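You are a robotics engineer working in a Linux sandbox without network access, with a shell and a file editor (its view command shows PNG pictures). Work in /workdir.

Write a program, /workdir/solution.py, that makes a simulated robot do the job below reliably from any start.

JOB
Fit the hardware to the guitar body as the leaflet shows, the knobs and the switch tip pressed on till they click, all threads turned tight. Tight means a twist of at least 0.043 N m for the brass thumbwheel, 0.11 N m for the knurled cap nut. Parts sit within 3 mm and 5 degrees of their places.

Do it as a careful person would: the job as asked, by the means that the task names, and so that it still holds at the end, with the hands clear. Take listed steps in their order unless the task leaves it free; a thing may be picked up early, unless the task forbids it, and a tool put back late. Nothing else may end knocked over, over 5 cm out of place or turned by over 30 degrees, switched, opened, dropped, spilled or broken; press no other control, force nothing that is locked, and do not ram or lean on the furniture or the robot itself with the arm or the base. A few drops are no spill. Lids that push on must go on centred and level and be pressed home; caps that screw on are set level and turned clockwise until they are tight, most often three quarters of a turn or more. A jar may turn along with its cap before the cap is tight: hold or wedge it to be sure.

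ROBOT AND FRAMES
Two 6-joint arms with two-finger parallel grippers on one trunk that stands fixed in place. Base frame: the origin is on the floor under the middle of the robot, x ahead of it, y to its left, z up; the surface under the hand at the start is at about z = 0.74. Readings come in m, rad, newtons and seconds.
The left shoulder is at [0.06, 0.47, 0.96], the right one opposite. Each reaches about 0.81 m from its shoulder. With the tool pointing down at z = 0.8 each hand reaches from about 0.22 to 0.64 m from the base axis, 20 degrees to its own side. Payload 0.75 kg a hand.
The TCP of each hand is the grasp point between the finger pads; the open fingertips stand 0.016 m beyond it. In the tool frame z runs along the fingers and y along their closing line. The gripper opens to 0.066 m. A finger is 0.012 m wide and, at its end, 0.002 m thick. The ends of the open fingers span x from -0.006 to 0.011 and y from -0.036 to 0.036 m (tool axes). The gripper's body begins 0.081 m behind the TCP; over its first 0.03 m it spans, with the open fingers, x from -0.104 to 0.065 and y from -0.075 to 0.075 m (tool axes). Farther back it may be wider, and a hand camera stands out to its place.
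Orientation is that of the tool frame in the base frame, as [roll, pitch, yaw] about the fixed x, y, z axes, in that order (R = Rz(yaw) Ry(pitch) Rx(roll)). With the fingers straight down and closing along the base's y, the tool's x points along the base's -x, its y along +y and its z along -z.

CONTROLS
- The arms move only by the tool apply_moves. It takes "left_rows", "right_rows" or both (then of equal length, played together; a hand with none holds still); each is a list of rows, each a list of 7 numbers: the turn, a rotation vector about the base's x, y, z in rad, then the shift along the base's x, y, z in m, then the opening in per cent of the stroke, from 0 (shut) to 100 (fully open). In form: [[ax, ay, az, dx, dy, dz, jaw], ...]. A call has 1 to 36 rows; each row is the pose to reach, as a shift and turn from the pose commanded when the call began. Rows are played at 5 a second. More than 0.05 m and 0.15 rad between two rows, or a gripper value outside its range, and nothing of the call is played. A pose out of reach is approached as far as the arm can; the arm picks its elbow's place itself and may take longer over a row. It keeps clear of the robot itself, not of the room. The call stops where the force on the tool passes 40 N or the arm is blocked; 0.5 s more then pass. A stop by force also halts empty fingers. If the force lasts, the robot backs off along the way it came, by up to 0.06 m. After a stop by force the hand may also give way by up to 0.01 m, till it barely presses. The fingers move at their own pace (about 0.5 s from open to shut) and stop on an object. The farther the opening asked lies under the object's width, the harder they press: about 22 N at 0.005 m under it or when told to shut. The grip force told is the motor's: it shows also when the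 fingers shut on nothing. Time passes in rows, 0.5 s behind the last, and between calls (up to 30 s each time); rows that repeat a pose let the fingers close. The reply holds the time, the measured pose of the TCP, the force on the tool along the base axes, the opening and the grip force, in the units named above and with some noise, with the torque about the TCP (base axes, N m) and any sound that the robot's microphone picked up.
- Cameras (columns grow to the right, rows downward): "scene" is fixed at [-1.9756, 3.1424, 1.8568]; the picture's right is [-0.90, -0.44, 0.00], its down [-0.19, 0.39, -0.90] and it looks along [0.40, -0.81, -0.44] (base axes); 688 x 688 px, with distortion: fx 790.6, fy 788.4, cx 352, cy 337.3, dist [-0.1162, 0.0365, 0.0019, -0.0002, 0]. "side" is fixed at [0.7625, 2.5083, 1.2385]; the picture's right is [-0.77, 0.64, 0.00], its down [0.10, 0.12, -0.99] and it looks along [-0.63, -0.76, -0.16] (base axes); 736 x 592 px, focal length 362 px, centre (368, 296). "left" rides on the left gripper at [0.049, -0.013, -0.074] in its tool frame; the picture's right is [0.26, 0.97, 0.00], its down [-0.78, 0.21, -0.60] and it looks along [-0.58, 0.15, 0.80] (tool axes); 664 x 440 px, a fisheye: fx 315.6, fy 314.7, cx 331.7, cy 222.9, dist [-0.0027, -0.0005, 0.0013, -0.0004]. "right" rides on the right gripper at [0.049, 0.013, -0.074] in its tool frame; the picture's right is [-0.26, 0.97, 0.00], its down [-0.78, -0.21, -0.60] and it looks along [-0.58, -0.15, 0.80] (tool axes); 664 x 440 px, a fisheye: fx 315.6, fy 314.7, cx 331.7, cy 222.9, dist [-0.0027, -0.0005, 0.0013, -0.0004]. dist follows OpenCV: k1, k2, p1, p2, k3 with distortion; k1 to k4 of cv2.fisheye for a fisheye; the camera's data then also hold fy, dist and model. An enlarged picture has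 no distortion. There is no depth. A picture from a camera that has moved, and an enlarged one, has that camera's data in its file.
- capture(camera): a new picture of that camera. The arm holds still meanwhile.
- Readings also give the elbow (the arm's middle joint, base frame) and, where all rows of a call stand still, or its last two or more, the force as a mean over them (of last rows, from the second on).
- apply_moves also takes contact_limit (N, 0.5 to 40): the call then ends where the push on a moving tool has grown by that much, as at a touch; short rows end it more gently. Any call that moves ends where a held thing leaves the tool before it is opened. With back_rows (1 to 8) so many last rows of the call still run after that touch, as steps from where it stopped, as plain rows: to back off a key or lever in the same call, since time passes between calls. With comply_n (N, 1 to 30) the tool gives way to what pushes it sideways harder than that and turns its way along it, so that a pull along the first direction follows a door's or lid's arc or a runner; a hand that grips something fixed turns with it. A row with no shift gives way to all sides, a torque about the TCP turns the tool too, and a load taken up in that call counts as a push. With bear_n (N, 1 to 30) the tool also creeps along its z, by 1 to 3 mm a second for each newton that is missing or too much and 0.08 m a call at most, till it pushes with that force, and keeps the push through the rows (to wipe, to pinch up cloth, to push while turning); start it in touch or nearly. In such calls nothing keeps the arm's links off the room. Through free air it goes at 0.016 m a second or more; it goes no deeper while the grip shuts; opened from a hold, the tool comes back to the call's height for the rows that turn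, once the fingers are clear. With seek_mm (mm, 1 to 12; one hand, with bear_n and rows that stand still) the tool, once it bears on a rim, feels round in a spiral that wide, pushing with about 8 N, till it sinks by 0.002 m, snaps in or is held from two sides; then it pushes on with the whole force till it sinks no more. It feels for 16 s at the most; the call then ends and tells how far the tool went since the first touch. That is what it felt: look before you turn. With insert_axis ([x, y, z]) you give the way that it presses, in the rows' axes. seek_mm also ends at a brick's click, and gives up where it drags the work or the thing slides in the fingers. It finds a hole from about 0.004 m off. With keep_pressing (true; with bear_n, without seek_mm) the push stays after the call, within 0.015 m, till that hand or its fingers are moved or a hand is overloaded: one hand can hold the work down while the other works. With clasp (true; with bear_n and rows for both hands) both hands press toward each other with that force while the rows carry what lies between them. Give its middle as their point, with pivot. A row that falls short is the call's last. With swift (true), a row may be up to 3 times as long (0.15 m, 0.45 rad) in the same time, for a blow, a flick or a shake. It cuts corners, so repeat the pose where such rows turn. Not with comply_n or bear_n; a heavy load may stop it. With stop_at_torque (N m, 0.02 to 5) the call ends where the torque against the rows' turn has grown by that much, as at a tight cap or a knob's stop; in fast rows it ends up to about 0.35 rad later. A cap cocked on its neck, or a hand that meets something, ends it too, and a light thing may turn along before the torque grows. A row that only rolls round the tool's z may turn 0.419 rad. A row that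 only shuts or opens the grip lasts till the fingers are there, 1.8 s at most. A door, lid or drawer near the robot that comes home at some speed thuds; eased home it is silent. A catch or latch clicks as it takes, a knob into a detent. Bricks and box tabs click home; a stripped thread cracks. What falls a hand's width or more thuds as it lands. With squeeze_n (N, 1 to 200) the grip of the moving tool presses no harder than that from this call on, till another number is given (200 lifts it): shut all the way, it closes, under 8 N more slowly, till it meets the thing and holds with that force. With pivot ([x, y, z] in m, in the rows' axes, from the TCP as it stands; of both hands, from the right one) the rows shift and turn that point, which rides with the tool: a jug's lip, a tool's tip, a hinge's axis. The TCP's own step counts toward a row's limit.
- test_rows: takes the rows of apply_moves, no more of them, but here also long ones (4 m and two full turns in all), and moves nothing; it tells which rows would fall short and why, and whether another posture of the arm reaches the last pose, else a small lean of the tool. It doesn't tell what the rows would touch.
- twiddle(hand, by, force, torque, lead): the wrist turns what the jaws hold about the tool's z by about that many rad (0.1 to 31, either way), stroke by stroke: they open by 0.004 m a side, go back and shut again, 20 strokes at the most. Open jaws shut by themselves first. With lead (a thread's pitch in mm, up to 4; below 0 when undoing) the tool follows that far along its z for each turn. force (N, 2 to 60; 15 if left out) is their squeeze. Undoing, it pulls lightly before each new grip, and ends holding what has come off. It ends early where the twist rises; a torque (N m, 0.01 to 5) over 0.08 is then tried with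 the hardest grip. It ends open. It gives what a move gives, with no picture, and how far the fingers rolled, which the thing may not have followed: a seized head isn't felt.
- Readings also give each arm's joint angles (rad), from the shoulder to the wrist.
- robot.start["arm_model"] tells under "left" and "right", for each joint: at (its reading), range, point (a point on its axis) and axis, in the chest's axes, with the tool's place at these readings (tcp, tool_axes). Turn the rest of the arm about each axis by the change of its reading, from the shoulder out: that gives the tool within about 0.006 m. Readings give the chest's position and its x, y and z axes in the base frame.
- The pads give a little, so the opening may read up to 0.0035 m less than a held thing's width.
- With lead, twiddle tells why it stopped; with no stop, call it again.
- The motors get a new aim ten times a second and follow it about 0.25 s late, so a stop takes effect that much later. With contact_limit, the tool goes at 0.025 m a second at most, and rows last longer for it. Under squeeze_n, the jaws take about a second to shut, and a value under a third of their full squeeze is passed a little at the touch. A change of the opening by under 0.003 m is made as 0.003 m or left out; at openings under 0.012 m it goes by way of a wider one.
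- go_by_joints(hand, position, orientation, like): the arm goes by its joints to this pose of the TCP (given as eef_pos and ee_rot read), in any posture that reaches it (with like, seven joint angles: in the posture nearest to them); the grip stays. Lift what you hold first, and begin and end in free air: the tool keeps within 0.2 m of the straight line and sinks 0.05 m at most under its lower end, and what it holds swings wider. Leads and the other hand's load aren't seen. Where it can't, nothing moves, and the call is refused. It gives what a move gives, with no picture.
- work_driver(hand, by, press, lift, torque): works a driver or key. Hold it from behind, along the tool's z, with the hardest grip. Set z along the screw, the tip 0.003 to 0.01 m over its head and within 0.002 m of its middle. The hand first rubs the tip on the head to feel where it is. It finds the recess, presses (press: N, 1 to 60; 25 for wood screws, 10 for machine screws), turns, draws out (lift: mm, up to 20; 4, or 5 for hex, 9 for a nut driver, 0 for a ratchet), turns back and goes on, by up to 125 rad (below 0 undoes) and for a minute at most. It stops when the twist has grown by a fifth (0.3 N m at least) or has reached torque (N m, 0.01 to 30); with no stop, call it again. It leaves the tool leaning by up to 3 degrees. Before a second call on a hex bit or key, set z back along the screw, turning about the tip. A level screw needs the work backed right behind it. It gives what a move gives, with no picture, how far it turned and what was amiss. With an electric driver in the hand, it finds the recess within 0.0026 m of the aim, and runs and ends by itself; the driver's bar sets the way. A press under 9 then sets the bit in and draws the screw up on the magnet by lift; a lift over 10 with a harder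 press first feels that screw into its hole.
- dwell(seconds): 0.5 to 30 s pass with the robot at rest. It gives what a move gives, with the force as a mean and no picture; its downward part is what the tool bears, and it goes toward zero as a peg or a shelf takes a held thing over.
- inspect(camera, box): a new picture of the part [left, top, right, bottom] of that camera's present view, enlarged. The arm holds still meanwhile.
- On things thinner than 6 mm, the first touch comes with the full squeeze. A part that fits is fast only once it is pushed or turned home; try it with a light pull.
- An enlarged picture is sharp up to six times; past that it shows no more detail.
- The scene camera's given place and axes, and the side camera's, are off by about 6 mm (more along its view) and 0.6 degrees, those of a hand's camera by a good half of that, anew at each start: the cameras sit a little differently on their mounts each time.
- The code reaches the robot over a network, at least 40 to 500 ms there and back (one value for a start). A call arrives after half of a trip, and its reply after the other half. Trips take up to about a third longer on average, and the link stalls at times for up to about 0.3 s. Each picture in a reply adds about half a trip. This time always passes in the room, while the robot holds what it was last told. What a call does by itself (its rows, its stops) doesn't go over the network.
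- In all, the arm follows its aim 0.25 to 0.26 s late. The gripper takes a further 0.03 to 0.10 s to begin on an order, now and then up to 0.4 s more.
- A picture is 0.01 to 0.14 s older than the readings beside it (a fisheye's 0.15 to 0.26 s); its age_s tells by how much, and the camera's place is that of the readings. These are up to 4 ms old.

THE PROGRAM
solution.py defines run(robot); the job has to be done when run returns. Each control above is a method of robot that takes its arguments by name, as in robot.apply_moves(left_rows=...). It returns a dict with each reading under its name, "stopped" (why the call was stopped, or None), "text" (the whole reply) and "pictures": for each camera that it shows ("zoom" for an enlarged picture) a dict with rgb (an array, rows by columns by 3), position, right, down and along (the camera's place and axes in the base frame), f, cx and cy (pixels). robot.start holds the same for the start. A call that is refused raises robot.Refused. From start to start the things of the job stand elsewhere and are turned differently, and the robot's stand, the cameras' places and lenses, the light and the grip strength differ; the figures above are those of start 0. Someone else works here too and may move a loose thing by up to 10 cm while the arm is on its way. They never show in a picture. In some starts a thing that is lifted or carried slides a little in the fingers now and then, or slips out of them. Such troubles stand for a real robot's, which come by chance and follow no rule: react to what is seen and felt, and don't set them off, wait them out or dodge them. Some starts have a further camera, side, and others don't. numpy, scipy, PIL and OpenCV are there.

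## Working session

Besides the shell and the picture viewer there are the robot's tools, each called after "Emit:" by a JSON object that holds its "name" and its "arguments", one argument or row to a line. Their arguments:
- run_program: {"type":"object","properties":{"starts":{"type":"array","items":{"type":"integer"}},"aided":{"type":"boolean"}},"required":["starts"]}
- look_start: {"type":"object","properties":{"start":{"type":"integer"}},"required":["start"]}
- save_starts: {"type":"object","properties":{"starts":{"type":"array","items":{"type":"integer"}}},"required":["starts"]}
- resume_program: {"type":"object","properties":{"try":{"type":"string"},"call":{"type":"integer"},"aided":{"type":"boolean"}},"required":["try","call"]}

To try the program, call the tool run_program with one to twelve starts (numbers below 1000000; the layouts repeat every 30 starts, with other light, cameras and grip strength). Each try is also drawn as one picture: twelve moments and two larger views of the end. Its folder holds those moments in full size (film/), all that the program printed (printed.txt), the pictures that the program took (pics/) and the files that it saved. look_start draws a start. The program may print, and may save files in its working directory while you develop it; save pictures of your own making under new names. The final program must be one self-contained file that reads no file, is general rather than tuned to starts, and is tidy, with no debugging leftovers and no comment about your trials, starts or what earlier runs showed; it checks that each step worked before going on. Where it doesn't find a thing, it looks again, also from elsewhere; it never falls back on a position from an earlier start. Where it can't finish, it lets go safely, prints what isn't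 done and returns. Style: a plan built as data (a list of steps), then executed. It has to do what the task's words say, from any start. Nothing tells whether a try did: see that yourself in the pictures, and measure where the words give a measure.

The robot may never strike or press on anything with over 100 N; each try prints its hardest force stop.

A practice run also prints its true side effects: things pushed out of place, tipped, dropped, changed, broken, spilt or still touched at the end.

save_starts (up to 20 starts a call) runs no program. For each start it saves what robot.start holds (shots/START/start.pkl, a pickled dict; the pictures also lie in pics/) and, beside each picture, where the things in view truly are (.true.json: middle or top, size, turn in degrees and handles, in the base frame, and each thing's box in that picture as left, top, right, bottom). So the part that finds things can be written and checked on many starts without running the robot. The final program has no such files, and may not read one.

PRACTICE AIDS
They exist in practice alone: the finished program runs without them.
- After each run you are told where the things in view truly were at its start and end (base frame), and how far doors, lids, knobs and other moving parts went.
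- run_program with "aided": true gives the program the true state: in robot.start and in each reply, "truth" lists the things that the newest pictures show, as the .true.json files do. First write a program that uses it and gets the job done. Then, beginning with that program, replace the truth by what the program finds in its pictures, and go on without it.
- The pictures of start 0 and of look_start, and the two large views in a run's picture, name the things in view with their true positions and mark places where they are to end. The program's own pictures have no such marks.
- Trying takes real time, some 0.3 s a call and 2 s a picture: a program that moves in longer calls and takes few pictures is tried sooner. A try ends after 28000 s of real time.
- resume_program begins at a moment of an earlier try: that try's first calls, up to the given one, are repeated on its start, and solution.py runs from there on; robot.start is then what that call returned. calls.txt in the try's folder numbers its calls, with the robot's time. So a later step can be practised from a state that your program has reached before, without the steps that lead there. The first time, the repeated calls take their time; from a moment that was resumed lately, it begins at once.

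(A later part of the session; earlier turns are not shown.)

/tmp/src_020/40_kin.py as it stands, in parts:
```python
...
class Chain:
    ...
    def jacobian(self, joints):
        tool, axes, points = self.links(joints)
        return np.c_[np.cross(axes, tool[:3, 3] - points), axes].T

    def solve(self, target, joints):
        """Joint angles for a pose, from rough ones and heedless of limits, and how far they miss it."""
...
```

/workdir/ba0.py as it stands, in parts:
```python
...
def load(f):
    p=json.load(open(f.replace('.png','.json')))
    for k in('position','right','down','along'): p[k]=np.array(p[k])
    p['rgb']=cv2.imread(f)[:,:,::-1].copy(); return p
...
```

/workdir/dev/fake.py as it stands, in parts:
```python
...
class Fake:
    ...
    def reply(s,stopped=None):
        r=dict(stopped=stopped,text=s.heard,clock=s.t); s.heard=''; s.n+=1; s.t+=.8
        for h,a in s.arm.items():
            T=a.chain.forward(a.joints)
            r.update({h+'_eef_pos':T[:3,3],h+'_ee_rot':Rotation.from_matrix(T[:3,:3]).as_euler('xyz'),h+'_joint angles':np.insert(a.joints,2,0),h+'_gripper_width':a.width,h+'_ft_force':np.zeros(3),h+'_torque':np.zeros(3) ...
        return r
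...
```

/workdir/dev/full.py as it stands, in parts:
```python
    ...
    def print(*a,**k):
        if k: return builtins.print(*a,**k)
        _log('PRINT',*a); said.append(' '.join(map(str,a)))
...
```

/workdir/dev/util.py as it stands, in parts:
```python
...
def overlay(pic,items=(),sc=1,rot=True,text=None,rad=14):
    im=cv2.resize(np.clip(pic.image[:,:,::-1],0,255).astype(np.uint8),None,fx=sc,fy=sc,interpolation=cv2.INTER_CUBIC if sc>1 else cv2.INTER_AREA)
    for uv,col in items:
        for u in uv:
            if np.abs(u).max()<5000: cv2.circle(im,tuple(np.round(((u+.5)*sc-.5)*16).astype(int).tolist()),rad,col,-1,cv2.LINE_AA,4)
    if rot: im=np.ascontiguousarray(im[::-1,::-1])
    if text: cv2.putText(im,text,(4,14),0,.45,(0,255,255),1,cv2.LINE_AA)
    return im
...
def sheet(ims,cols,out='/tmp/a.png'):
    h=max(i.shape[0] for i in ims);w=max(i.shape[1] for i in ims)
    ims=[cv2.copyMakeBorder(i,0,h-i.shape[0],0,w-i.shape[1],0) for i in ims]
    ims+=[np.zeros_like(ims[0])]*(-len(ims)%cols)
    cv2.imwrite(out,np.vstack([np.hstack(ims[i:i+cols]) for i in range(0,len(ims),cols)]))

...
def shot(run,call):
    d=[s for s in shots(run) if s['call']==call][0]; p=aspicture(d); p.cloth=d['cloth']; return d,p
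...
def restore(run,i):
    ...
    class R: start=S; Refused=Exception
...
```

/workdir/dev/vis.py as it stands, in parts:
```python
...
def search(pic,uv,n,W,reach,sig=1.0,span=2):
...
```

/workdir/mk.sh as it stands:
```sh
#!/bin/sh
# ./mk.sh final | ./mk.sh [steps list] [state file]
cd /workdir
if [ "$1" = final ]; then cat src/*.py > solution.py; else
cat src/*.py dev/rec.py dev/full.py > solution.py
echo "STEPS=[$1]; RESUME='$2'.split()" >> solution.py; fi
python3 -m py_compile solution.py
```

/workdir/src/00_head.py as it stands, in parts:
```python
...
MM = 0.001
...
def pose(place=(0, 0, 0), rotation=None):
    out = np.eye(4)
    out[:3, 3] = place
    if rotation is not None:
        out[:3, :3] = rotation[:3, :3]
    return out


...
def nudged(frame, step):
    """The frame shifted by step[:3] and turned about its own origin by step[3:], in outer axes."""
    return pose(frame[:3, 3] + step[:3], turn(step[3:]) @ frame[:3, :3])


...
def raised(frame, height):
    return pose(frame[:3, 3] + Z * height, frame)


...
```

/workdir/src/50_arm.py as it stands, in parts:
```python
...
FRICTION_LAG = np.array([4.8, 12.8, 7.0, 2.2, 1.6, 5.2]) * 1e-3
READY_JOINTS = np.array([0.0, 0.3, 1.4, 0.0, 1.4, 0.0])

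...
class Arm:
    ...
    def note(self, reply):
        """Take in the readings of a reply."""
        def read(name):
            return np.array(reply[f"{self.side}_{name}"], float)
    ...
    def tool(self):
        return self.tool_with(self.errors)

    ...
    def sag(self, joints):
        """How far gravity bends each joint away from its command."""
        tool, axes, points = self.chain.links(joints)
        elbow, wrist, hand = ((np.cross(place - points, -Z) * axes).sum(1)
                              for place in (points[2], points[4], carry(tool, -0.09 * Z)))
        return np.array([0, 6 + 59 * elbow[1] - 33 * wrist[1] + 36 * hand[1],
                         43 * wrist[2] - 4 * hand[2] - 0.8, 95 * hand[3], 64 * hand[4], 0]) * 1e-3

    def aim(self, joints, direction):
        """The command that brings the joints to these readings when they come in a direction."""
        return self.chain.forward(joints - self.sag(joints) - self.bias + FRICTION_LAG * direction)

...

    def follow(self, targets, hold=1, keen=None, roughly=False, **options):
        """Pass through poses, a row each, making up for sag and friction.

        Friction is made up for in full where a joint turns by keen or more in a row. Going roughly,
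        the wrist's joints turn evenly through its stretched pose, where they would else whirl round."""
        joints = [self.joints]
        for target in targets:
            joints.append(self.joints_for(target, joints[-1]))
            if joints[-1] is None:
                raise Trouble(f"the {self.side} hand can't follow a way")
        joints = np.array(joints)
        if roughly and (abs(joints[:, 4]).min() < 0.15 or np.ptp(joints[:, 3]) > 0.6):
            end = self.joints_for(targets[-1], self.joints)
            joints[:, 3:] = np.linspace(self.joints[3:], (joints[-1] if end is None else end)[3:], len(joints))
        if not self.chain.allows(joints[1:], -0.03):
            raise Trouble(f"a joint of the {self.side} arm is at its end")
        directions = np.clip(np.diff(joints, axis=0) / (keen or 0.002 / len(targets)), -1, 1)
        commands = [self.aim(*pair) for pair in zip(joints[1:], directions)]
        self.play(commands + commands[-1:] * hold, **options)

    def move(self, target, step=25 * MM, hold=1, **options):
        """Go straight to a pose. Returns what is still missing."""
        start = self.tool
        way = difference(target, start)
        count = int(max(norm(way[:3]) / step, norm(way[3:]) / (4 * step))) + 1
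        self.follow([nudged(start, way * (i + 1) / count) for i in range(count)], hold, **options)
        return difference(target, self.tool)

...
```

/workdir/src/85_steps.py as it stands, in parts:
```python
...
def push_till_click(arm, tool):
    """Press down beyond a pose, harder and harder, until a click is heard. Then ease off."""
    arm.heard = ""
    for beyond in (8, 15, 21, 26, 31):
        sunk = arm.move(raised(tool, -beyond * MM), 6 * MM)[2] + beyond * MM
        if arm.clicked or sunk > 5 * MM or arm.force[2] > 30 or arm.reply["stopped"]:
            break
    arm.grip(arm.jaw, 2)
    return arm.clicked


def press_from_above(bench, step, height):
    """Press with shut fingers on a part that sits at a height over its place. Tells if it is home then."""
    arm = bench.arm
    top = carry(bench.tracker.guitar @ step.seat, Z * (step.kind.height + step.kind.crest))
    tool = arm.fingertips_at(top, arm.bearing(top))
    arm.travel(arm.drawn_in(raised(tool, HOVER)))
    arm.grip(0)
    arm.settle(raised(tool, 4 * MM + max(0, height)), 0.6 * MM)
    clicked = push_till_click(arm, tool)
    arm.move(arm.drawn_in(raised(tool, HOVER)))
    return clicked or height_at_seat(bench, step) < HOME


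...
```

```bash
cd /workdir && cat > t50.py <<'E'
exec(open('dev/util.py').read())
rows=[]
for run in sorted(glob.glob('runs/021_*'))+sorted(glob.glob('runs/020_*')):
    run=run[5:]
    if not os.path.exists(f'runs/{run}/log.pkl'): continue
    b=restore(run,1); L=[l for l in pickle.load(open(f'runs/{run}/log.pkl','rb')) if l[0]!='note']
    cmd={'left':None,'right':None}
    for i,(n,kw,r) in enumerate(L):
        if 'refused' in r: continue
        if n=='go_by_joints':
            cmd[kw['hand']]=None if r['stopped'] else pose(kw['position'],Rotation.from_euler('xyz',kw['orientation']).as_matrix())
        elif n=='apply_moves':
            s='left' if 'left_rows' in kw else 'right'; row=np.array(kw[s+'_rows'][-1])
            if cmd[s] is None or r['stopped']: cmd[s]=None; continue
            cmd[s]=nudged(cmd[s],np.r_[row[3:6],row[:3]])
            a=b.arms[s]; a.note(r)
            if a.force[2]>9 and a.reading[2,3]<0.86:
                qc=a.chain.solve(cmd[s],a.joints)[0]
                tau=a.chain.jacobian(a.joints).T@np.r_[a.force,r[s+'_torque']]
                rows.append((run,i,s,a.joints,qc-a.joints+a.sag(a.joints),tau,a.force))
pickle.dump(rows,open('stiff.pkl','wb'))
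D=np.array([r[4] for r in rows]); T=np.array([r[5] for r in rows])
print(len(rows))
for j in range(6):
    A=np.c_[T[:,j],np.ones(len(T))]; c=np.linalg.lstsq(A,D[:,j],rcond=None)[0]
    print(j,c*1000,'res',np.std(D[:,j]-A@c)*1000,'sd',np.std(D[:,j])*1000,'tau sd',T[:,j].std())
E
OMP_NUM_THREADS=1 python3 t50.py
```

```text
219
0 [-11.771  -0.642] res 4.248209859128348 sd 12.470298533444323 tau sd 0.996045744765827
1 [-4.344  1.741] res 4.292223308447081 sd 10.11501567583734 tau sd 2.1084788573130124
2 [-2.772  4.141] res 4.6953437337315345 sd 5.512280992364355 tau sd 1.041679536265692
3 [-12.464   0.895] res 3.082951080871481 sd 4.632127282353748 tau sd 0.2773733385948684
4 [-8.707 -4.614] res 5.484303037656543 sd 8.507270224902346 tau sd 0.7469429792066004
5 [-37.384  -0.182] res 4.556680329758325 sd 4.90875555774261 tau sd 0.048831690521223964
```

```bash
cd /workdir && cat > t51.py <<'E'
exec(open('dev/util.py').read())
rows=[]
for run in sorted(glob.glob('runs/021_*'))[:12]:
    run=run[5:]
    if not os.path.exists(f'runs/{run}/log.pkl'): continue
    b=restore(run,1); L=[l for l in pickle.load(open(f'runs/{run}/log.pkl','rb')) if l[0]!='note']
    cmd={'left':None,'right':None}
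    for i,(n,kw,r) in enumerate(L):
        if 'refused' in r: continue
        if n=='go_by_joints':
            cmd[kw['hand']]=None if r['stopped'] else pose(kw['position'],Rotation.from_euler('xyz',kw['orientation']).as_matrix())
        elif n=='apply_moves':
            s='left' if 'left_rows' in kw else 'right'; R=kw[s+'_rows']; row=np.array(R[-1])
            if cmd[s] is None or r['stopped']: cmd[s]=None; continue
            cmd[s]=nudged(cmd[s],np.r_[row[3:6],row[:3]])
            a=b.arms[s]; a.note(r)
            if s=='right' and len(R)>1 and R[-1]==R[-2] and a.reading[2,3]<0.88 and a.joints[4]>0.6:
                qc=a.chain.solve(cmd[s],a.joints)[0]
                J=a.chain.jacobian(a.joints)
                rows.append((run,i,s,a.joints,qc-a.joints+a.sag(a.joints),J,np.r_[a.force,r[s+'_torque']]))
pickle.dump(rows,open('stiff.pkl','wb'))
E
OMP_NUM_THREADS=1 python3 t51.py; cat > t52.py <<'E'
import pickle,numpy as np
np.set_printoptions(suppress=True,linewidth=170,precision=2)
rows=pickle.load(open('stiff.pkl','rb'))
rows=[r for r in rows if abs(r[4]).max()<0.15]
D=np.array([r[4] for r in rows]); T=np.array([r[5].T@r[6] for r in rows]); W=np.array([r[6] for r in rows])
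print(len(rows))
for name,sel in (('free',W[:,2]<5),('push',W[:,2]>9)):
  print(name,sel.sum())
  for j in range(6):
    A=np.c_[D[sel],np.ones(sel.sum())]; c=np.linalg.lstsq(A,T[sel,j],rcond=None)[0]
    print(j,c,'res',np.std(T[sel,j]-A@c).round(3),'sd',T[sel,j].std().round(3),'D sd',D[sel,j].std().round(4))
for r in rows:
    if r[6][2]>15: print(r[0],r[1],r[3],r[4]*1000,r[5].T@r[6],r[6])
E
python3 t52.py | head -70
```

```text
485
free 484
0 [-22.22   3.27   0.04 -10.8   -2.68   0.76   0.  ] res 0.272 sd 0.274 D sd 0.0012
1 [ 38.43 -18.85 -67.05  14.18 -53.95   0.32  -0.05] res 0.472 sd 0.506 D sd 0.0023
2 [  35.68    8.36  -86.45   16.84 -115.73   10.19   -0.1 ] res 0.512 sd 0.62 D sd 0.0027
3 [ -2.53   0.92  -0.69 -10.25  -1.47  -6.08   0.  ] res 0.106 sd 0.108 D sd 0.0021
4 [ 10.12  15.25 -37.46   9.   -72.72   9.31  -0.06] res 0.261 sd 0.346 D sd 0.0037
5 [ 1.77 -0.37  0.01 -5.06  0.47 -4.97 -0.  ] res 0.03 sd 0.033 D sd 0.0032
push 1
0 [ 0.   -0.01 -0.    0.   -0.    0.   -0.36] res 0.0 sd 0.0 D sd 0.0
1 [ 0.   -0.1  -0.02  0.01 -0.    0.02 -4.72] res 0.0 sd 0.0 D sd 0.0
2 [ 0.   -0.05 -0.01  0.01 -0.    0.01 -2.33] res 0.0 sd 0.0 D sd 0.0
3 [ 0.   -0.   -0.    0.   -0.    0.   -0.11] res 0.0 sd 0.0 D sd 0.0
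4 [-0.    0.01  0.   -0.    0.   -0.    0.31] res 0.0 sd 0.0 D sd 0.0
5 [-0.    0.    0.   -0.    0.   -0.    0.03] res 0.0 sd 0.0 D sd 0.0
```

```bash
cd /workdir && sed -i 's/R\[-1\]==R\[-2\]/np.allclose(R[-1],R[-2],atol=1e-6)/; s/sorted(glob.glob(.runs\/021_\*.))\[:12\]/sorted(glob.glob("runs\/02[01]_*"))/' t51.py && OMP_NUM_THREADS=1 python3 t51.py; python3 t52.py | head -70
```

```text
5177
free 4815
0 [-53.42   0.39  -2.7  -23.96  -1.43   3.22   0.  ] res 0.284 sd 0.457 D sd 0.006
1 [ -1.02 -47.07 -63.07 -12.05 -30.38 -14.87   0.2 ] res 0.639 sd 0.905 D sd 0.0104
2 [  -1.22    3.05 -106.71   -6.66 -106.13   -7.38    0.02] res 0.559 sd 0.823 D sd 0.007
3 [-13.34   0.15  -0.56 -10.27   0.07  -3.13   0.  ] res 0.1 sd 0.14 D sd 0.003
4 [ -0.86  24.73 -58.14   1.12 -72.84   2.54  -0.07] res 0.305 sd 0.517 D sd 0.0045
5 [ 0.98  0.06  0.01 -4.11 -0.02 -5.    0.  ] res 0.029 sd 0.035 D sd 0.0045
push 193
0 [-67.12  10.36  -0.21 -14.63   8.04   0.29  -0.26] res 0.325 sd 0.802 D sd 0.0101
1 [ -20.84 -185.49  -89.38  -35.47    7.58   -4.09    0.12] res 0.683 sd 2.008 D sd 0.0097
2 [   5.11  -64.78 -137.82  -39.29  -82.48    0.7     0.13] res 0.621 sd 0.972 D sd 0.0052
3 [-10.89   1.41  -1.03 -31.47  -1.96 -10.    -0.06] res 0.129 sd 0.263 D sd 0.0042
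4 [  8.98  20.37 -60.68 -16.1  -72.99   3.29   0.09] res 0.309 sd 0.697 D sd 0.0079
5 [ 0.66 -0.13  0.84 -1.91 -0.19 -4.72 -0.  ] res 0.043 sd 0.048 D sd 0.0046
020_start10 649 [1.14 0.69 1.39 0.02 1.01 0.09] [ -3.19  35.69  13.27   3.18 -27.86  -8.49] [ 0.2  -9.16 -2.58  0.19  1.74  0.08] [-3.8  -7.2  21.1  -0.3   0.17 -0.07]
020_start12 557 [ 1.15  0.71  1.35 -0.04  1.07  0.08] [  1.47  38.27   9.63   3.63 -23.72   1.08] [ 0.11 -9.11 -2.57 -0.1   1.8  -0.1 ] [-3.4  -7.2  20.9  -0.21  0.11  0.09]
020_start12 605 [ 1.14  0.51  1.74 -0.02  0.85 -0.14] [  0.24  27.61   7.72  -1.72 -14.03  -0.36] [-0.2  -5.76 -1.77 -0.11  0.96 -0.01] [-1.4  -4.1  15.1  -0.21  0.08  0.01]
020_start12 606 [ 1.14  0.52  1.74 -0.02  0.84 -0.14] [  0.02  33.26  10.68   0.15 -17.35  -0.89] [ 0.44 -7.03 -1.88  0.01  1.3  -0.11] [-3.3  -5.2  18.7  -0.25  0.09  0.1 ]
020_start17 706 [ 1.14  0.72  1.34  0.04  1.08 -0.09] [ -6.67  38.12   9.35  -1.16 -26.06   6.9 ] [ 0.41 -8.82 -1.46  0.04  2.48 -0.08] [ -5.4  -10.6   21.2   -0.14  -0.05   0.08]
020_start17 738 [ 1.15  0.45  1.85  0.01  0.68 -0.04] [ -2.65  31.25   6.37   5.22  -9.45 -10.9 ] [ 0.51 -6.32 -1.43  0.15  1.   -0.  ] [-3.9  -6.   17.2  -0.14  0.05  0.  ]
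020_start17 739 [ 1.15  0.47  1.85  0.02  0.66 -0.04] [ -3.01  33.37   4.43   3.86  -7.49 -12.08] [ 0.12 -6.49 -1.87  0.09  0.71  0.05] [-2.7  -5.2  17.1  -0.11  0.04 -0.05]
020_start17 772 [ 1.08  0.67  1.44  0.09  0.67 -0.17] [  0.94  44.67   8.47  -1.43 -12.75   2.43] [-0.06 -9.06 -1.95  0.03  1.21 -0.01] [ -5.7  -11.4   19.7   -0.23   0.08   0.01]
020_start17 773 [ 1.08  0.67  1.44  0.1   0.66 -0.18] [ -0.59  52.29  12.98  -6.68 -19.14   2.09] [  0.48 -10.83  -2.1    0.2    1.56   0.01] [ -8.1  -14.    23.7   -0.22   0.12   0.01]
020_start17 774 [ 1.08  0.67  1.44  0.09  0.65 -0.17] [  3.47  61.06   9.94  -3.46 -15.17   3.39] [  0.1  -11.85  -2.58   0.14   1.45  -0.01] [ -7.7  -14.8   25.6   -0.19   0.15   0.04]
020_start17 775 [ 1.08  0.7   1.43  0.09  0.63 -0.17] [-1.39 41.06  9.22 -2.3  -2.1   0.39] [-0.16 -7.66 -2.77  0.04  0.09 -0.  ] [-2.7  -5.9  15.3  -0.03  0.    0.  ]
020_start2 618 [ 1.15  0.68  1.42  0.04  0.96 -0.25] [ -1.39  36.96   9.18   1.28 -19.97   2.56] [-0.42 -8.84 -2.32 -0.12  1.66 -0.03] [-2.7  -8.5  20.4  -0.23  0.08  0.04]
020_start2 643 [ 1.15  0.51  1.73  0.03  0.84 -0.13] [ -1.61  28.36  10.46  -1.15 -16.33  -4.32] [ 0.07 -6.03 -1.9   0.1   0.95  0.01] [-1.9  -4.   15.6  -0.23  0.15  0.  ]
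020_start2 644 [ 1.15  0.51  1.73  0.03  0.83 -0.13] [  0.6   41.97   8.64  -3.15 -22.98   1.28] [ 0.38 -8.13 -2.08  0.22  1.53  0.04] [-3.9  -6.7  21.5  -0.26  0.14 -0.03]
020_start20 626 [1.14 0.68 1.41 0.   0.94 0.03] [ -8.65  38.44  -1.96  -1.92 -27.06   0.6 ] [ 0.73 -7.28  0.5   0.24  3.05 -0.03] [ -8.   -14.4   19.4   -0.17   0.13   0.04]
020_start20 627 [1.14 0.68 1.42 0.   0.93 0.02] [ -7.41  47.39   3.68  -4.24 -30.94   2.36] [-0.07 -9.73 -0.91 -0.03  2.92 -0.  ] [ -6.5  -14.6   24.2   -0.27   0.1    0.  ]
020_start21 662 [ 1.16  0.74  1.31 -0.07  1.03 -0.09] [ -2.1   35.6   12.     5.1  -19.66  -6.28] [ 0.65 -8.53 -2.58  0.06  1.42 -0.05] [-4.1  -6.2  18.8  -0.19  0.09  0.04]
020_start21 693 [ 1.19  0.55  1.65 -0.08  0.9   0.16] [  2.61  28.32   9.3    3.46 -14.14   1.61] [-0.42 -6.53 -1.99 -0.2   1.08  0.01] [-1.2  -5.   16.3  -0.17  0.11 -0.02]
020_start21 694 [ 1.19  0.56  1.65 -0.08  0.89  0.16] [  2.12  38.33   9.07   2.31 -20.4    0.32] [-0.25 -7.91 -1.73 -0.13  1.77  0.08] [-3.   -7.8  20.6  -0.28  0.08 -0.1 ]
020_start24 570 [ 1.15  0.7   1.38 -0.04  1.04  0.13] [  1.88  37.06  11.32   4.18 -29.42  -3.79] [-0.3  -7.7  -1.74 -0.1   1.87  0.05] [-3.   -7.6  18.4  -0.25  0.14 -0.06]
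020_start24 571 [ 1.15  0.71  1.38 -0.04  1.02  0.13] [  3.61  36.6   13.32   5.69 -23.91   1.54] [-0.29 -8.04 -1.58 -0.14  2.04  0.01] [-3.5  -8.8  19.4  -0.21  0.1  -0.02]
020_start24 665 [ 1.09  0.95  0.85 -0.04  1.36  0.13] [  3.05  37.16  14.28   5.33 -24.99  -9.73] [-0.18 -9.71 -3.69 -0.15  1.51  0.04] [-2.4  -5.   19.1  -0.28  0.13 -0.05]
020_start24 666 [ 1.09  0.95  0.87 -0.03  1.34  0.13] [  2.9   48.37   6.48   3.57 -18.73  -4.13] [-0.04 -9.14 -3.48 -0.09  1.39  0.03] [-2.4  -4.5  18.   -0.29  0.14 -0.04]
020_start24 667 [ 1.09  0.96  0.85 -0.03  1.34  0.13] [  6.85  39.02   6.79   0.67 -25.57   2.7 ] [-0.28 -8.15 -1.53 -0.14  2.81 -0.01] [ -5.5  -11.4   18.1   -0.19   0.12   0.  ]
020_start3 496 [ 1.12  0.72  1.34  0.1   1.04 -0.06] [  1.92  34.19  15.11   0.23 -26.1    1.78] [ 0.04 -8.06 -2.19  0.09  1.63 -0.01] [-3.1  -6.9  18.4  -0.29  0.05  0.03]
020_start3 497 [ 1.12  0.73  1.35  0.1   1.01 -0.06] [  2.21  38.5   10.61  -1.78 -15.01   2.17] [ 0.61 -8.31 -2.42  0.31  1.49 -0.03] [-3.9  -6.1  18.7  -0.23  0.08  0.05]
020_start3 546 [1.12 0.52 1.73 0.08 0.81 0.15] [ -0.46  34.56   2.58   5.65 -17.53  -4.32] [-0.37 -7.44 -1.07 -0.11  1.91 -0.  ] [-3.2  -9.2  20.6  -0.34  0.09  0.02]
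020_start6 490 [ 1.15  0.72  1.35 -0.04  1.03 -0.1 ] [  1.01  35.13  15.04   7.15 -30.63  -7.55] [-0.03 -8.87 -1.84  0.02  2.22  0.09] [-4.5  -9.4  21.   -0.29  0.16 -0.1 ]
020_start6 519 [ 1.13  0.52  1.71 -0.02  0.84 -0.14] [  0.92  28.88  10.93   2.66 -16.36   2.99] [-1.02 -6.26 -1.7  -0.4   1.15 -0.03] [-0.3  -6.   16.3  -0.26  0.09  0.02]
020_start6 520 [ 1.13  0.52  1.71 -0.02  0.83 -0.14] [  4.76  43.16   9.45  -0.14 -26.21  -2.99] [-0.37 -8.81 -0.92 -0.08  2.37  0.07] [ -5.   -12.1   24.2   -0.13   0.05  -0.07]
020_start9 216 [ 1.21  1.06  0.7  -0.04  1.5  -0.38] [ 8.93 30.91 11.81  6.44 -8.11 -4.97] [ 0.21 -9.12 -4.37 -0.48  0.43  0.2 ] [-0.6   0.2  16.3  -0.19 -0.47 -0.14]
020_start9 218 [ 1.2   1.06  0.71 -0.05  1.48 -0.38] [22.81 43.53 14.37 14.86 -4.74 -1.94] [-1.32 -9.98 -4.92 -1.    0.35  0.05] [ 2.5   0.   17.7  -0.27 -0.29 -0.02]
021_start11 537 [ 1.15  0.71  1.37 -0.03  1.03  0.15] [  2.74  36.    10.44   1.81 -17.32  -1.12] [-0.01 -7.25 -2.48 -0.05  1.08  0.02] [-2.   -4.2  16.2  -0.22  0.08 -0.03]
021_start11 538 [ 1.15  0.71  1.38 -0.03  1.02  0.14] [  2.57  45.01   8.5    4.46 -18.29  -5.41] [ 0.2  -9.94 -2.92  0.04  1.82  0.  ] [-3.8  -7.2  22.8  -0.3   0.19 -0.01]
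021_start11 561 [ 1.14  0.53  1.7  -0.02  0.9  -0.07] [  1.22  27.27   7.3    2.48 -10.92  -0.22] [-0.15 -6.42 -2.52 -0.18  0.66 -0.03] [-0.9  -2.9  15.8  -0.12 -0.04  0.03]
021_start11 608 [ 1.09  0.94  0.89 -0.03  1.32  0.15] [  2.12  35.74   9.6    0.26 -16.66  -1.97] [-0.11 -7.96 -3.1  -0.01  1.11  0.07] [-1.9  -3.7  15.6  -0.22  0.16 -0.08]
021_start14 597 [ 1.12  0.72  1.34  0.12  1.08 -0.09] [  1.73  38.05  11.49   1.89 -25.55  -4.94] [-0.54 -7.96 -2.4  -0.02  1.48  0.02] [-1.6  -6.4  18.   -0.22  0.04  0.  ]
021_start14 598 [ 1.12  0.72  1.34  0.12  1.07 -0.09] [  4.53  43.55  11.31  -2.49 -26.77   0.44] [ -0.58 -10.21  -2.27  -0.     2.48   0.04] [ -3.5  -10.9   24.    -0.27   0.05  -0.01]
021_start14 625 [ 1.13  0.52  1.71  0.12  0.88 -0.07] [  1.02  27.5   11.58   1.13 -15.71  -4.41] [-0.6  -5.92 -1.53 -0.09  1.19  0.03] [-0.9  -5.5  15.7  -0.22  0.06 -0.01]
021_start14 626 [ 1.13  0.52  1.71  0.12  0.88 -0.07] [  3.59  36.42  13.47  -1.35 -25.55   3.65] [-0.69 -8.63 -1.8  -0.01  1.96  0.11] [-2.4  -9.1  23.3  -0.26  0.07 -0.09]
021_start14 655 [1.06 0.95 0.86 0.12 1.35 0.15] [ -0.08  35.33   9.34  -0.34 -19.63  -2.86] [-0.18 -8.92 -3.81  0.21  0.95  0.06] [-1.1  -2.8  17.   -0.32  0.07 -0.02]
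021_start15 573 [ 1.13  0.72  1.32 -0.01  1.15 -0.08] [  0.12  32.74  15.31   4.72 -24.17   1.27] [-0.3  -7.25 -2.16 -0.1   1.51  0.04] [-2.   -5.4  16.6  -0.18  0.07 -0.04]
021_start15 602 [ 1.12  0.44  1.86  0.01  0.71 -0.08] [ -4.32  28.82  12.18   5.55 -19.46  -9.58] [-0.2  -5.98 -1.45 -0.02  0.98  0.04] [-2.4  -5.8  16.5  -0.16  0.07 -0.04]
021_start15 603 [ 1.12  0.45  1.87  0.01  0.68 -0.09] [ -5.51  29.62  13.59   7.2  -12.45  -7.64] [ 0.43 -6.19 -1.91  0.16  0.73 -0.02] [-3.   -4.1  16.6  -0.15  0.16  0.03]
021_start15 629 [ 1.07  0.92  0.89 -0.    1.36  0.11] [  3.39  43.6   12.33   0.47 -18.52   5.26] [-0.18 -8.43 -2.37 -0.06  2.09 -0.  ] [-4.1  -8.2  17.6  -0.12  0.07  0.  ]
021_start15 630 [ 1.07  0.93  0.9  -0.    1.34  0.11] [ 3.61 45.77  8.37  2.95 -4.68  3.41] [-0.11 -9.06 -3.63 -0.06  1.15 -0.05] [-1.8  -3.9  17.6  -0.17  0.12  0.05]
021_start16 623 [ 1.13  0.71  1.36 -0.04  1.08  0.13] [  0.73  37.23  11.53   4.07 -28.92   1.52] [ 0.07 -9.21 -2.49 -0.12  1.95 -0.04] [-3.7  -7.4  21.4  -0.22  0.07  0.03]
021_start16 649 [ 1.12  0.51  1.74 -0.05  0.88  0.21] [ -1.09  27.96  13.84   1.49 -21.31   0.27] [-0.76 -7.14 -2.16 -0.34  1.25  0.02] [-0.9  -5.5  18.8  -0.23  0.06 -0.03]
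021_start18 582 [ 1.13  0.62  1.54  0.01  0.8  -0.06] [ -0.74  36.46  11.19   7.07 -25.84  -9.49] [ 0.17 -7.63 -0.77  0.06  1.91  0.03] [ -5.6  -11.1   19.1   -0.15   0.04  -0.03]
021_start18 627 [ 1.14  0.56  1.66  0.01  0.94 -0.02] [  3.37  38.06  14.04   2.91 -30.18  -1.21] [-0.93 -8.35 -1.53 -0.31  2.19  0.05] [-2.1  -9.4  22.6  -0.24  0.06 -0.05]
021_start18 801 [ 1.07  0.96  0.84  0.01  1.36 -0.07] [  0.91  32.01   2.27   2.09 -22.69   0.75] [ 0.41 -7.4  -2.43  0.13  1.57 -0.01] [-3.5  -5.   15.1  -0.26  0.12  0.01]
021_start19 545 [ 1.16  0.7   1.4  -0.03  1.   -0.11] [  0.93  35.45  14.38   5.53 -30.13  -6.02] [-0.24 -8.15 -2.09 -0.04  1.74  0.06] [-2.9  -7.2  19.2  -0.31  0.18 -0.07]
021_start19 546 [ 1.16  0.7   1.39 -0.03  1.   -0.11] [  1.63  41.97  17.07   6.6  -37.24  -5.02] [-0.01 -9.95 -2.25  0.03  2.25  0.1 ] [-4.6  -9.7  23.6  -0.29  0.14 -0.11]
021_start19 603 [ 1.1   0.91  0.95 -0.03  1.25  0.08] [  2.5   36.76  11.22  -0.59 -17.19   7.72] [-0.28 -7.94 -2.64 -0.24  1.48 -0.06] [-2.4  -5.9  16.2  -0.3   0.11  0.05]
021_start22 660 [1.14 0.8  1.2  0.07 1.11 0.12] [  2.78  41.06  10.64   1.64 -18.38  -0.66] [-0.42 -8.93 -2.36 -0.03  1.82 -0.06] [-2.9  -9.   19.5  -0.08  0.07  0.07]
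```

```bash
cd /workdir && cat > t53.py <<'E'
exec(open('dev/util.py').read())
ims=[]
for c in (691,705,711,716,721,741,746,751):
    d,p=shot('021_start25',c)
    t=[t for t in d['truth'] if t['name']=='switch tip']; print(c,t)
    ims.append(cv2.resize(overlay(p,text=str(c)),(400,400)))
sheet(ims,4)
E
python3 t53.py; grep -n "lever" src/30_guitar.py; grep -n -A12 "^PINS" src/30_guitar.py; grep -n -A8 "def pin_solids" src/*.py
```

```text
691 [{'name': 'switch tip', 'centre': [0.318, 0.033, 0.831], 'size': [0.011, 0.011, 0.017], 'yaw': 48.0, 'tilt': 1, 'foot_top_z': [0.822, 0.839]}]
705 [{'name': 'switch tip', 'centre': [0.318, 0.033, 0.809], 'size': [0.011, 0.011, 0.017], 'yaw': 67.0, 'tilt': 10, 'foot_top_z': [0.8, 0.819]}]
711 [{'name': 'switch tip', 'centre': [0.318, 0.032, 0.81], 'size': [0.011, 0.011, 0.017], 'yaw': 67.0, 'tilt': 5, 'foot_top_z': [0.801, 0.819]}]
716 [{'name': 'switch tip', 'centre': [0.318, 0.032, 0.81], 'size': [0.011, 0.011, 0.017], 'yaw': 67.0, 'tilt': 5, 'foot_top_z': [0.801, 0.819]}]
721 [{'name': 'switch tip', 'centre': [0.318, 0.032, 0.81], 'size': [0.011, 0.011, 0.017], 'yaw': 67.0, 'tilt': 5, 'foot_top_z': [0.801, 0.819]}]
741 [{'name': 'switch tip', 'centre': [0.318, 0.032, 0.81], 'size': [0.011, 0.011, 0.017], 'yaw': 67.0, 'tilt': 4, 'foot_top_z': [0.801, 0.819]}]
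746 [{'name': 'switch tip', 'centre': [0.318, 0.032, 0.81], 'size': [0.011, 0.011, 0.017], 'yaw': 67.0, 'tilt': 4, 'foot_top_z': [0.801, 0.819]}]
751 [{'name': 'switch tip', 'centre': [0.318, 0.032, 0.81], 'size': [0.011, 0.011, 0.017], 'yaw': 67.0, 'tilt': 4, 'foot_top_z': [0.801, 0.819]}]
41:    "lever": _pin(-88, 10, "switch", 10.87, 0.82, 2.0, 23.1, 1.16),
34:PINS = {
35-    "near post": _pin(-37, -48, "screw", 4.92, 1.24, 2.5, 19.05, 1.47),
36-    "far post": _pin(37, -48, "screw", 4.92, 1.24, 2.5, 19.05, 1.47),
37-    "near stud": _pin(-41, -94, "screw", 6.94, 4.73, 3.0, 24.05, 2.06),
38-    "far stud": _pin(41, -94, "screw", 6.94, 4.73, 3.0, 24.05, 2.06),
39-    "first shaft": _pin(-108, -52, "pot", 6.42, 2.78, 3.0, 14.0, 2.2),
40-    "second shaft": _pin(-96, -116, "pot", 6.42, 2.78, 3.0, 14.0, 2.2),
41-    "lever": _pin(-88, 10, "switch", 10.87, 0.82, 2.0, 23.1, 1.16),
42-}
43-
44-
45-def pin_solids(pin):
46-    """Convex pieces of a pin that can hide what lies behind them."""
src/30_guitar.py:45:def pin_solids(pin):
src/30_guitar.py-46-    """Convex pieces of a pin that can hide what lies behind them."""
src/30_guitar.py-47-    pieces = [(pin.radius, pin.base_height, pin.height)]
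src/30_guitar.py-48-    if pin.kind == "switch":
src/30_guitar.py-49-        pieces += [(7 * MM, pin.base_height, 6 * MM), (5 * MM, pin.base_height, 14 * MM)]
src/30_guitar.py-50-    return [np.vstack([circle(pin.place + Z * z, radius, around(12)) for z in (low, high)])
src/30_guitar.py-51-            for radius, low, high in pieces]
src/30_guitar.py-52-
src/30_guitar.py-53-
```

View /tmp/a.png

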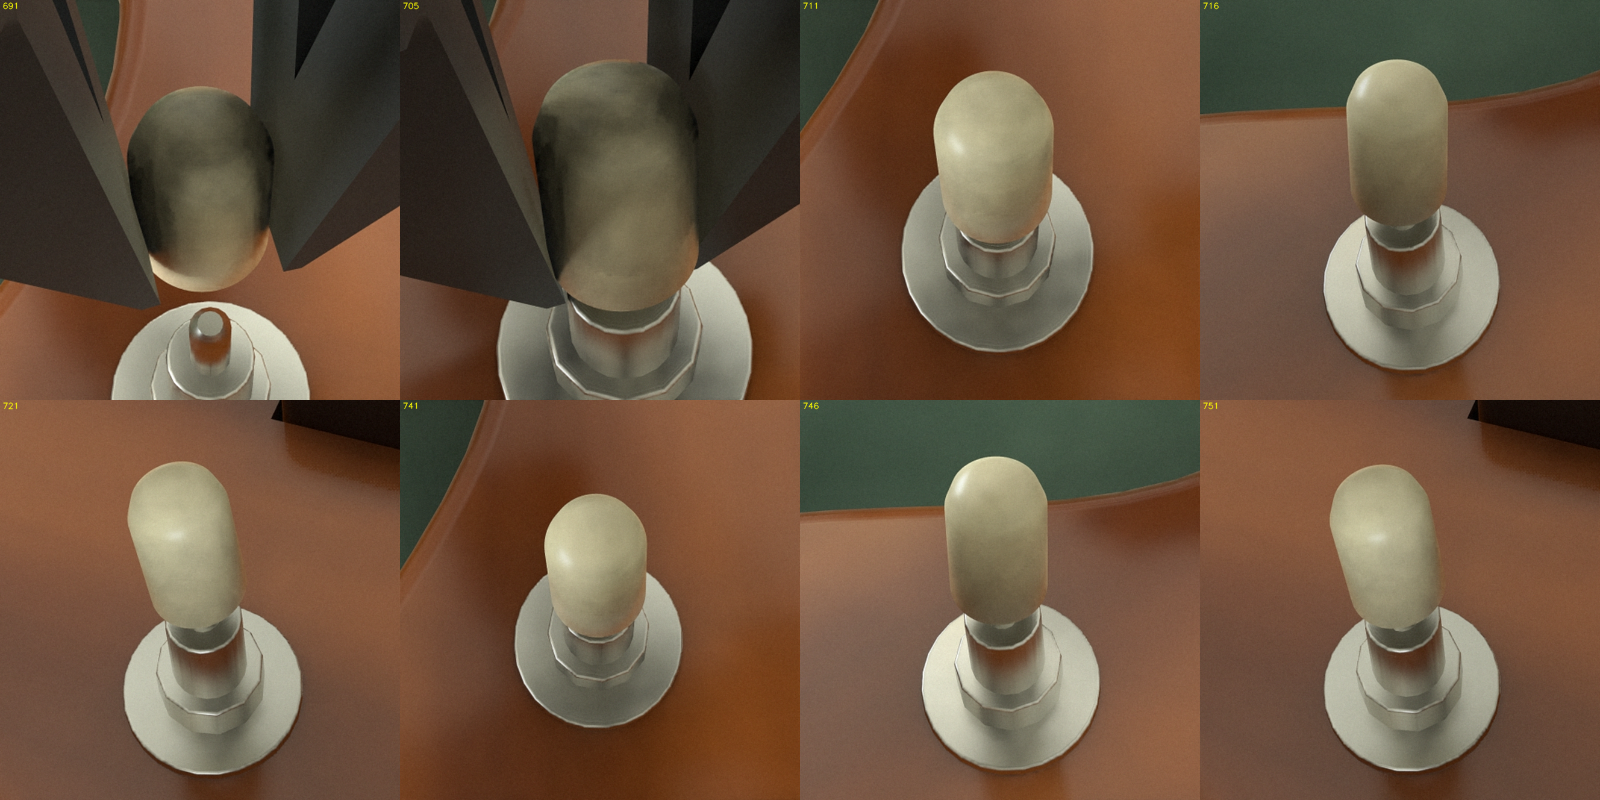

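```bash
cd /workdir && cat > t54.py <<'E'
import glob,re,sys
for f in sorted(sum((glob.glob(f'runs/{p}_*/out.txt') for p in sys.argv[1:]),[])):
    L=open(f).read().splitlines(); lean=None; step=None; cur=None
    for l in L:
        m=re.search(r'==== STEP (\d+)',l)
        if m: step=int(m[1])
        m=re.search(r'pick> \w+ .* lean (-?\d+) twist (-?\d+)',l)
        if m: lean=m[1]
        if 'press_from_above>' in l: lean='above'
        if 'push_till_click>' in l: cur=[]
        elif cur is not None:
            m=re.search(r'miss \[(.*?)\] z ([\d.]+) F \[(.*?)\]',l)
            if m:
                a=[float(x) for x in m[1].split()]; F=[float(x) for x in m[3].split()]
                cur.append('(%.1f %.1f z%.1f F%.0f)'%(a[0],a[1],float(m[2]),F[2]))
            if 'push_till_click ' in l:
                print(f[5:-8],step,'lean',lean,l.split()[-1],' '.join(cur)); cur=None
E
python3 t54.py 019 020 021 | awk '$2==12 || $5=="False" || $4=="above" || $4>20' | cut -c1-200
```

```text
019_start0 10 lean 0 False (-0.7 -0.1 z803.9 F12) (-1.2 -1.2 z802.2 F16) (-1.7 -3.1 z797.1 F16)
019_start26 11 lean 29 True (0.1 -0.4 z805.3 F14) (-0.2 -0.0 z804.4 F22)
019_start26 12 lean 8 True (-1.6 -1.3 z818.1 F12) (-1.7 -1.2 z812.5 F12)
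019_start8 11 lean 29 True (-0.2 -0.8 z806.5 F11) (0.0 -0.5 z805.2 F23)
019_start8 12 lean 8 True (-0.2 -0.4 z816.8 F12) (-0.6 -0.6 z812.8 F17)
020_start10 11 lean 22 True (0.1 -0.6 z803.6 F18)
020_start10 12 lean 0 True (0.4 0.0 z815.6 F8)
020_start12 12 lean 0 True (-0.6 -0.6 z817.7 F10) (-0.7 -1.0 z812.8 F13)
020_start17 12 lean 22 True (-1.0 -2.3 z820.8 F14) (-1.2 -3.4 z819.8 F20) (-2.0 -4.3 z818.7 F24) (-2.4 -5.3 z818.0 F26) (-3.2 -8.1 z805.6 F15)
020_start2 12 lean 0 True (-0.2 -0.9 z819.1 F10) (-0.2 -1.3 z814.9 F14)
020_start21 12 lean 0 True (0.1 0.1 z814.7 F9)
020_start24 12 lean 0 True (-1.2 -0.4 z817.5 F12) (-1.2 -1.0 z816.3 F19) (-2.1 -1.6 z814.4 F18) (-2.6 -2.8 z808.2 F18)
020_start3 12 lean 0 True (-0.5 0.2 z813.8 F6)
020_start6 12 lean -25 True (-0.0 0.5 z817.0 F10) (-0.1 0.4 z812.3 F14)
020_start6 12 lean 0 True (-0.1 0.1 z813.7 F12)
020_start7 12 lean 0 True (-0.9 -0.1 z812.4 F9)
021_start11 12 lean 0 True (-0.6 -0.4 z817.1 F12) (-0.9 -0.4 z812.7 F16)
021_start14 12 lean 0 True (-0.4 -0.2 z817.8 F12) (-0.5 -0.1 z813.5 F17)
021_start15 12 lean 0 True (-1.5 -1.7 z818.7 F14) (-1.9 -2.1 z818.0 F18) (-3.3 -3.8 z812.1 F18) (-3.3 -4.4 z804.0 F13)
021_start16 9 lean above False (-0.6 1.7 z809.3 F13) (-0.6 1.9 z809.2 F19) (-0.8 2.4 z809.1 F21) (-1.0 2.8 z809.1 F27) (-3.5 6.7 z809.3 F24)
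021_start16 12 lean 0 True (-0.5 -0.8 z816.6 F12) (-0.6 -0.9 z813.0 F14)
021_start18 12 lean 29 False (-1.6 -2.5 z820.5 F14) (-2.1 -4.0 z819.1 F19) (-3.7 -6.7 z816.9 F18) (-4.3 -8.1 z815.3 F20) (-6.4 -10.8 z809.0 F14)
021_start18 12 lean 0 True (-0.4 0.1 z817.6 F11) (-0.5 -0.1 z813.1 F15)
021_start19 12 lean 0 True (-1.1 -0.2 z816.2 F14) (-1.1 -0.3 z812.4 F16)
021_start22 12 lean 0 True (-0.7 -1.3 z818.6 F13) (-0.7 -1.6 z818.2 F15) (-1.1 -2.9 z813.5 F17) (-1.5 -3.5 z807.3 F15)
021_start23 12 lean 0 True (0.2 -0.1 z818.7 F13) (-0.1 -0.5 z814.3 F17)
021_start25 11 lean 22 True (0.1 0.2 z806.7 F22)
021_start25 12 lean 0 False (-0.4 -1.8 z819.8 F13) (-0.7 -2.7 z819.0 F18) (-1.6 -5.0 z814.0 F17) (-2.0 -5.7 z809.4 F17)
021_start25 12 lean above False (-0.6 -2.6 z832.9 F13) (-1.1 -3.1 z832.9 F19) (-1.5 -3.8 z832.8 F23) (-1.7 -4.3 z832.8 F27) (-1.9 -4.8 z833.0 F29)
021_start27 12 lean 0 True (0.2 0.5 z813.7 F7)
021_start28 12 lean 8 True (-0.2 -0.5 z819.3 F15) (-0.4 -0.9 z818.7 F21) (-1.1 -3.0 z810.0 F16)
021_start9 11 lean 0 False (-0.7 -0.9 z802.2 F15) (-1.3 -3.1 z797.2 F15)
021_start9 11 lean above True (-0.2 0.7 z817.0 F18) (-0.1 0.8 z815.8 F27)
021_start9 12 lean 0 True (-0.8 -0.9 z819.2 F15) (-1.3 -1.8 z817.5 F16) (-1.6 -2.8 z808.7 F13)
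```

```bash
cd /workdir && cp -r src /tmp/src_021 && python3 - <<'E'
import re
def sub(f,a,b,n=1):
    s=open(f).read(); assert s.count(a)==n,(f,a,s.count(a)); open(f,'w').write(s.replace(a,b))
sub('src/50_arm.py','''READY_JOINTS =''','''STIFFNESS = np.array([50, 265, 225, 20, 50, 10])     # of the joints, in N m for each rad
READY_JOINTS =''')
sub('src/50_arm.py','''    def follow(self, targets, hold=1, keen=None, roughly=False, **options):
        """Pass through poses, a row each, making up for sag and friction.
''','''    def follow(self, targets, hold=1, keen=None, roughly=False, press=0.0, **options):
        """Pass through poses, a row each, making up for sag and friction, and pressing down with a force.
''')
sub('src/50_arm.py','''        commands = [self.aim(*pair) for pair in zip(joints[1:], directions)]
''','''        strain = -press * self.chain.jacobian(joints[-1])[2] / STIFFNESS
        commands = [self.aim(*pair) for pair in zip(joints[1:] + strain, directions)]
''')
sub('src/85_steps.py','''    """Press down beyond a pose, harder and harder, until a click is heard. Then ease off."""
    arm.heard = ""
    for beyond in (8, 15, 21, 26, 31):
        sunk = arm.move(raised(tool, -beyond * MM), 6 * MM)[2] + beyond * MM
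        if arm.clicked or sunk > 5 * MM or arm.force[2] > 30 or arm.reply["stopped"]:
            break
''','''    """Press straight down to a pose's height, harder and harder, until a click is heard. Then ease off."""
    arm.heard, start = "", arm.tool
    for force in (6, 10, 14, 18, 22, 26):
        arm.move(raised(start, arm.tool[2, 3] - start[2, 3] - 3 * MM), press=force)
        if arm.clicked or arm.tool[2, 3] < tool[2, 3] - 5 * MM or arm.force[2] > 30 or arm.reply["stopped"]:
            break
''')
sub('src/85_steps.py','''    clicked = push_till_click(arm, tool)
''','''    arm.move(raised(tool, height - 1 * MM), 3 * MM)
    clicked = push_till_click(arm, tool)
''')
E
./mk.sh "0,1,10,11,12"; OMP_NUM_THREADS=1 timeout 200 python3 dev/fake.py 3 | tail -3
```

```text
3 t773 n422 cpu20 yaw-32 put knob 271,-14 drop 35 || ['knob onto the first shaft: the knob is not home', "knob onto the first shaft: the knob can't be moved"]
```

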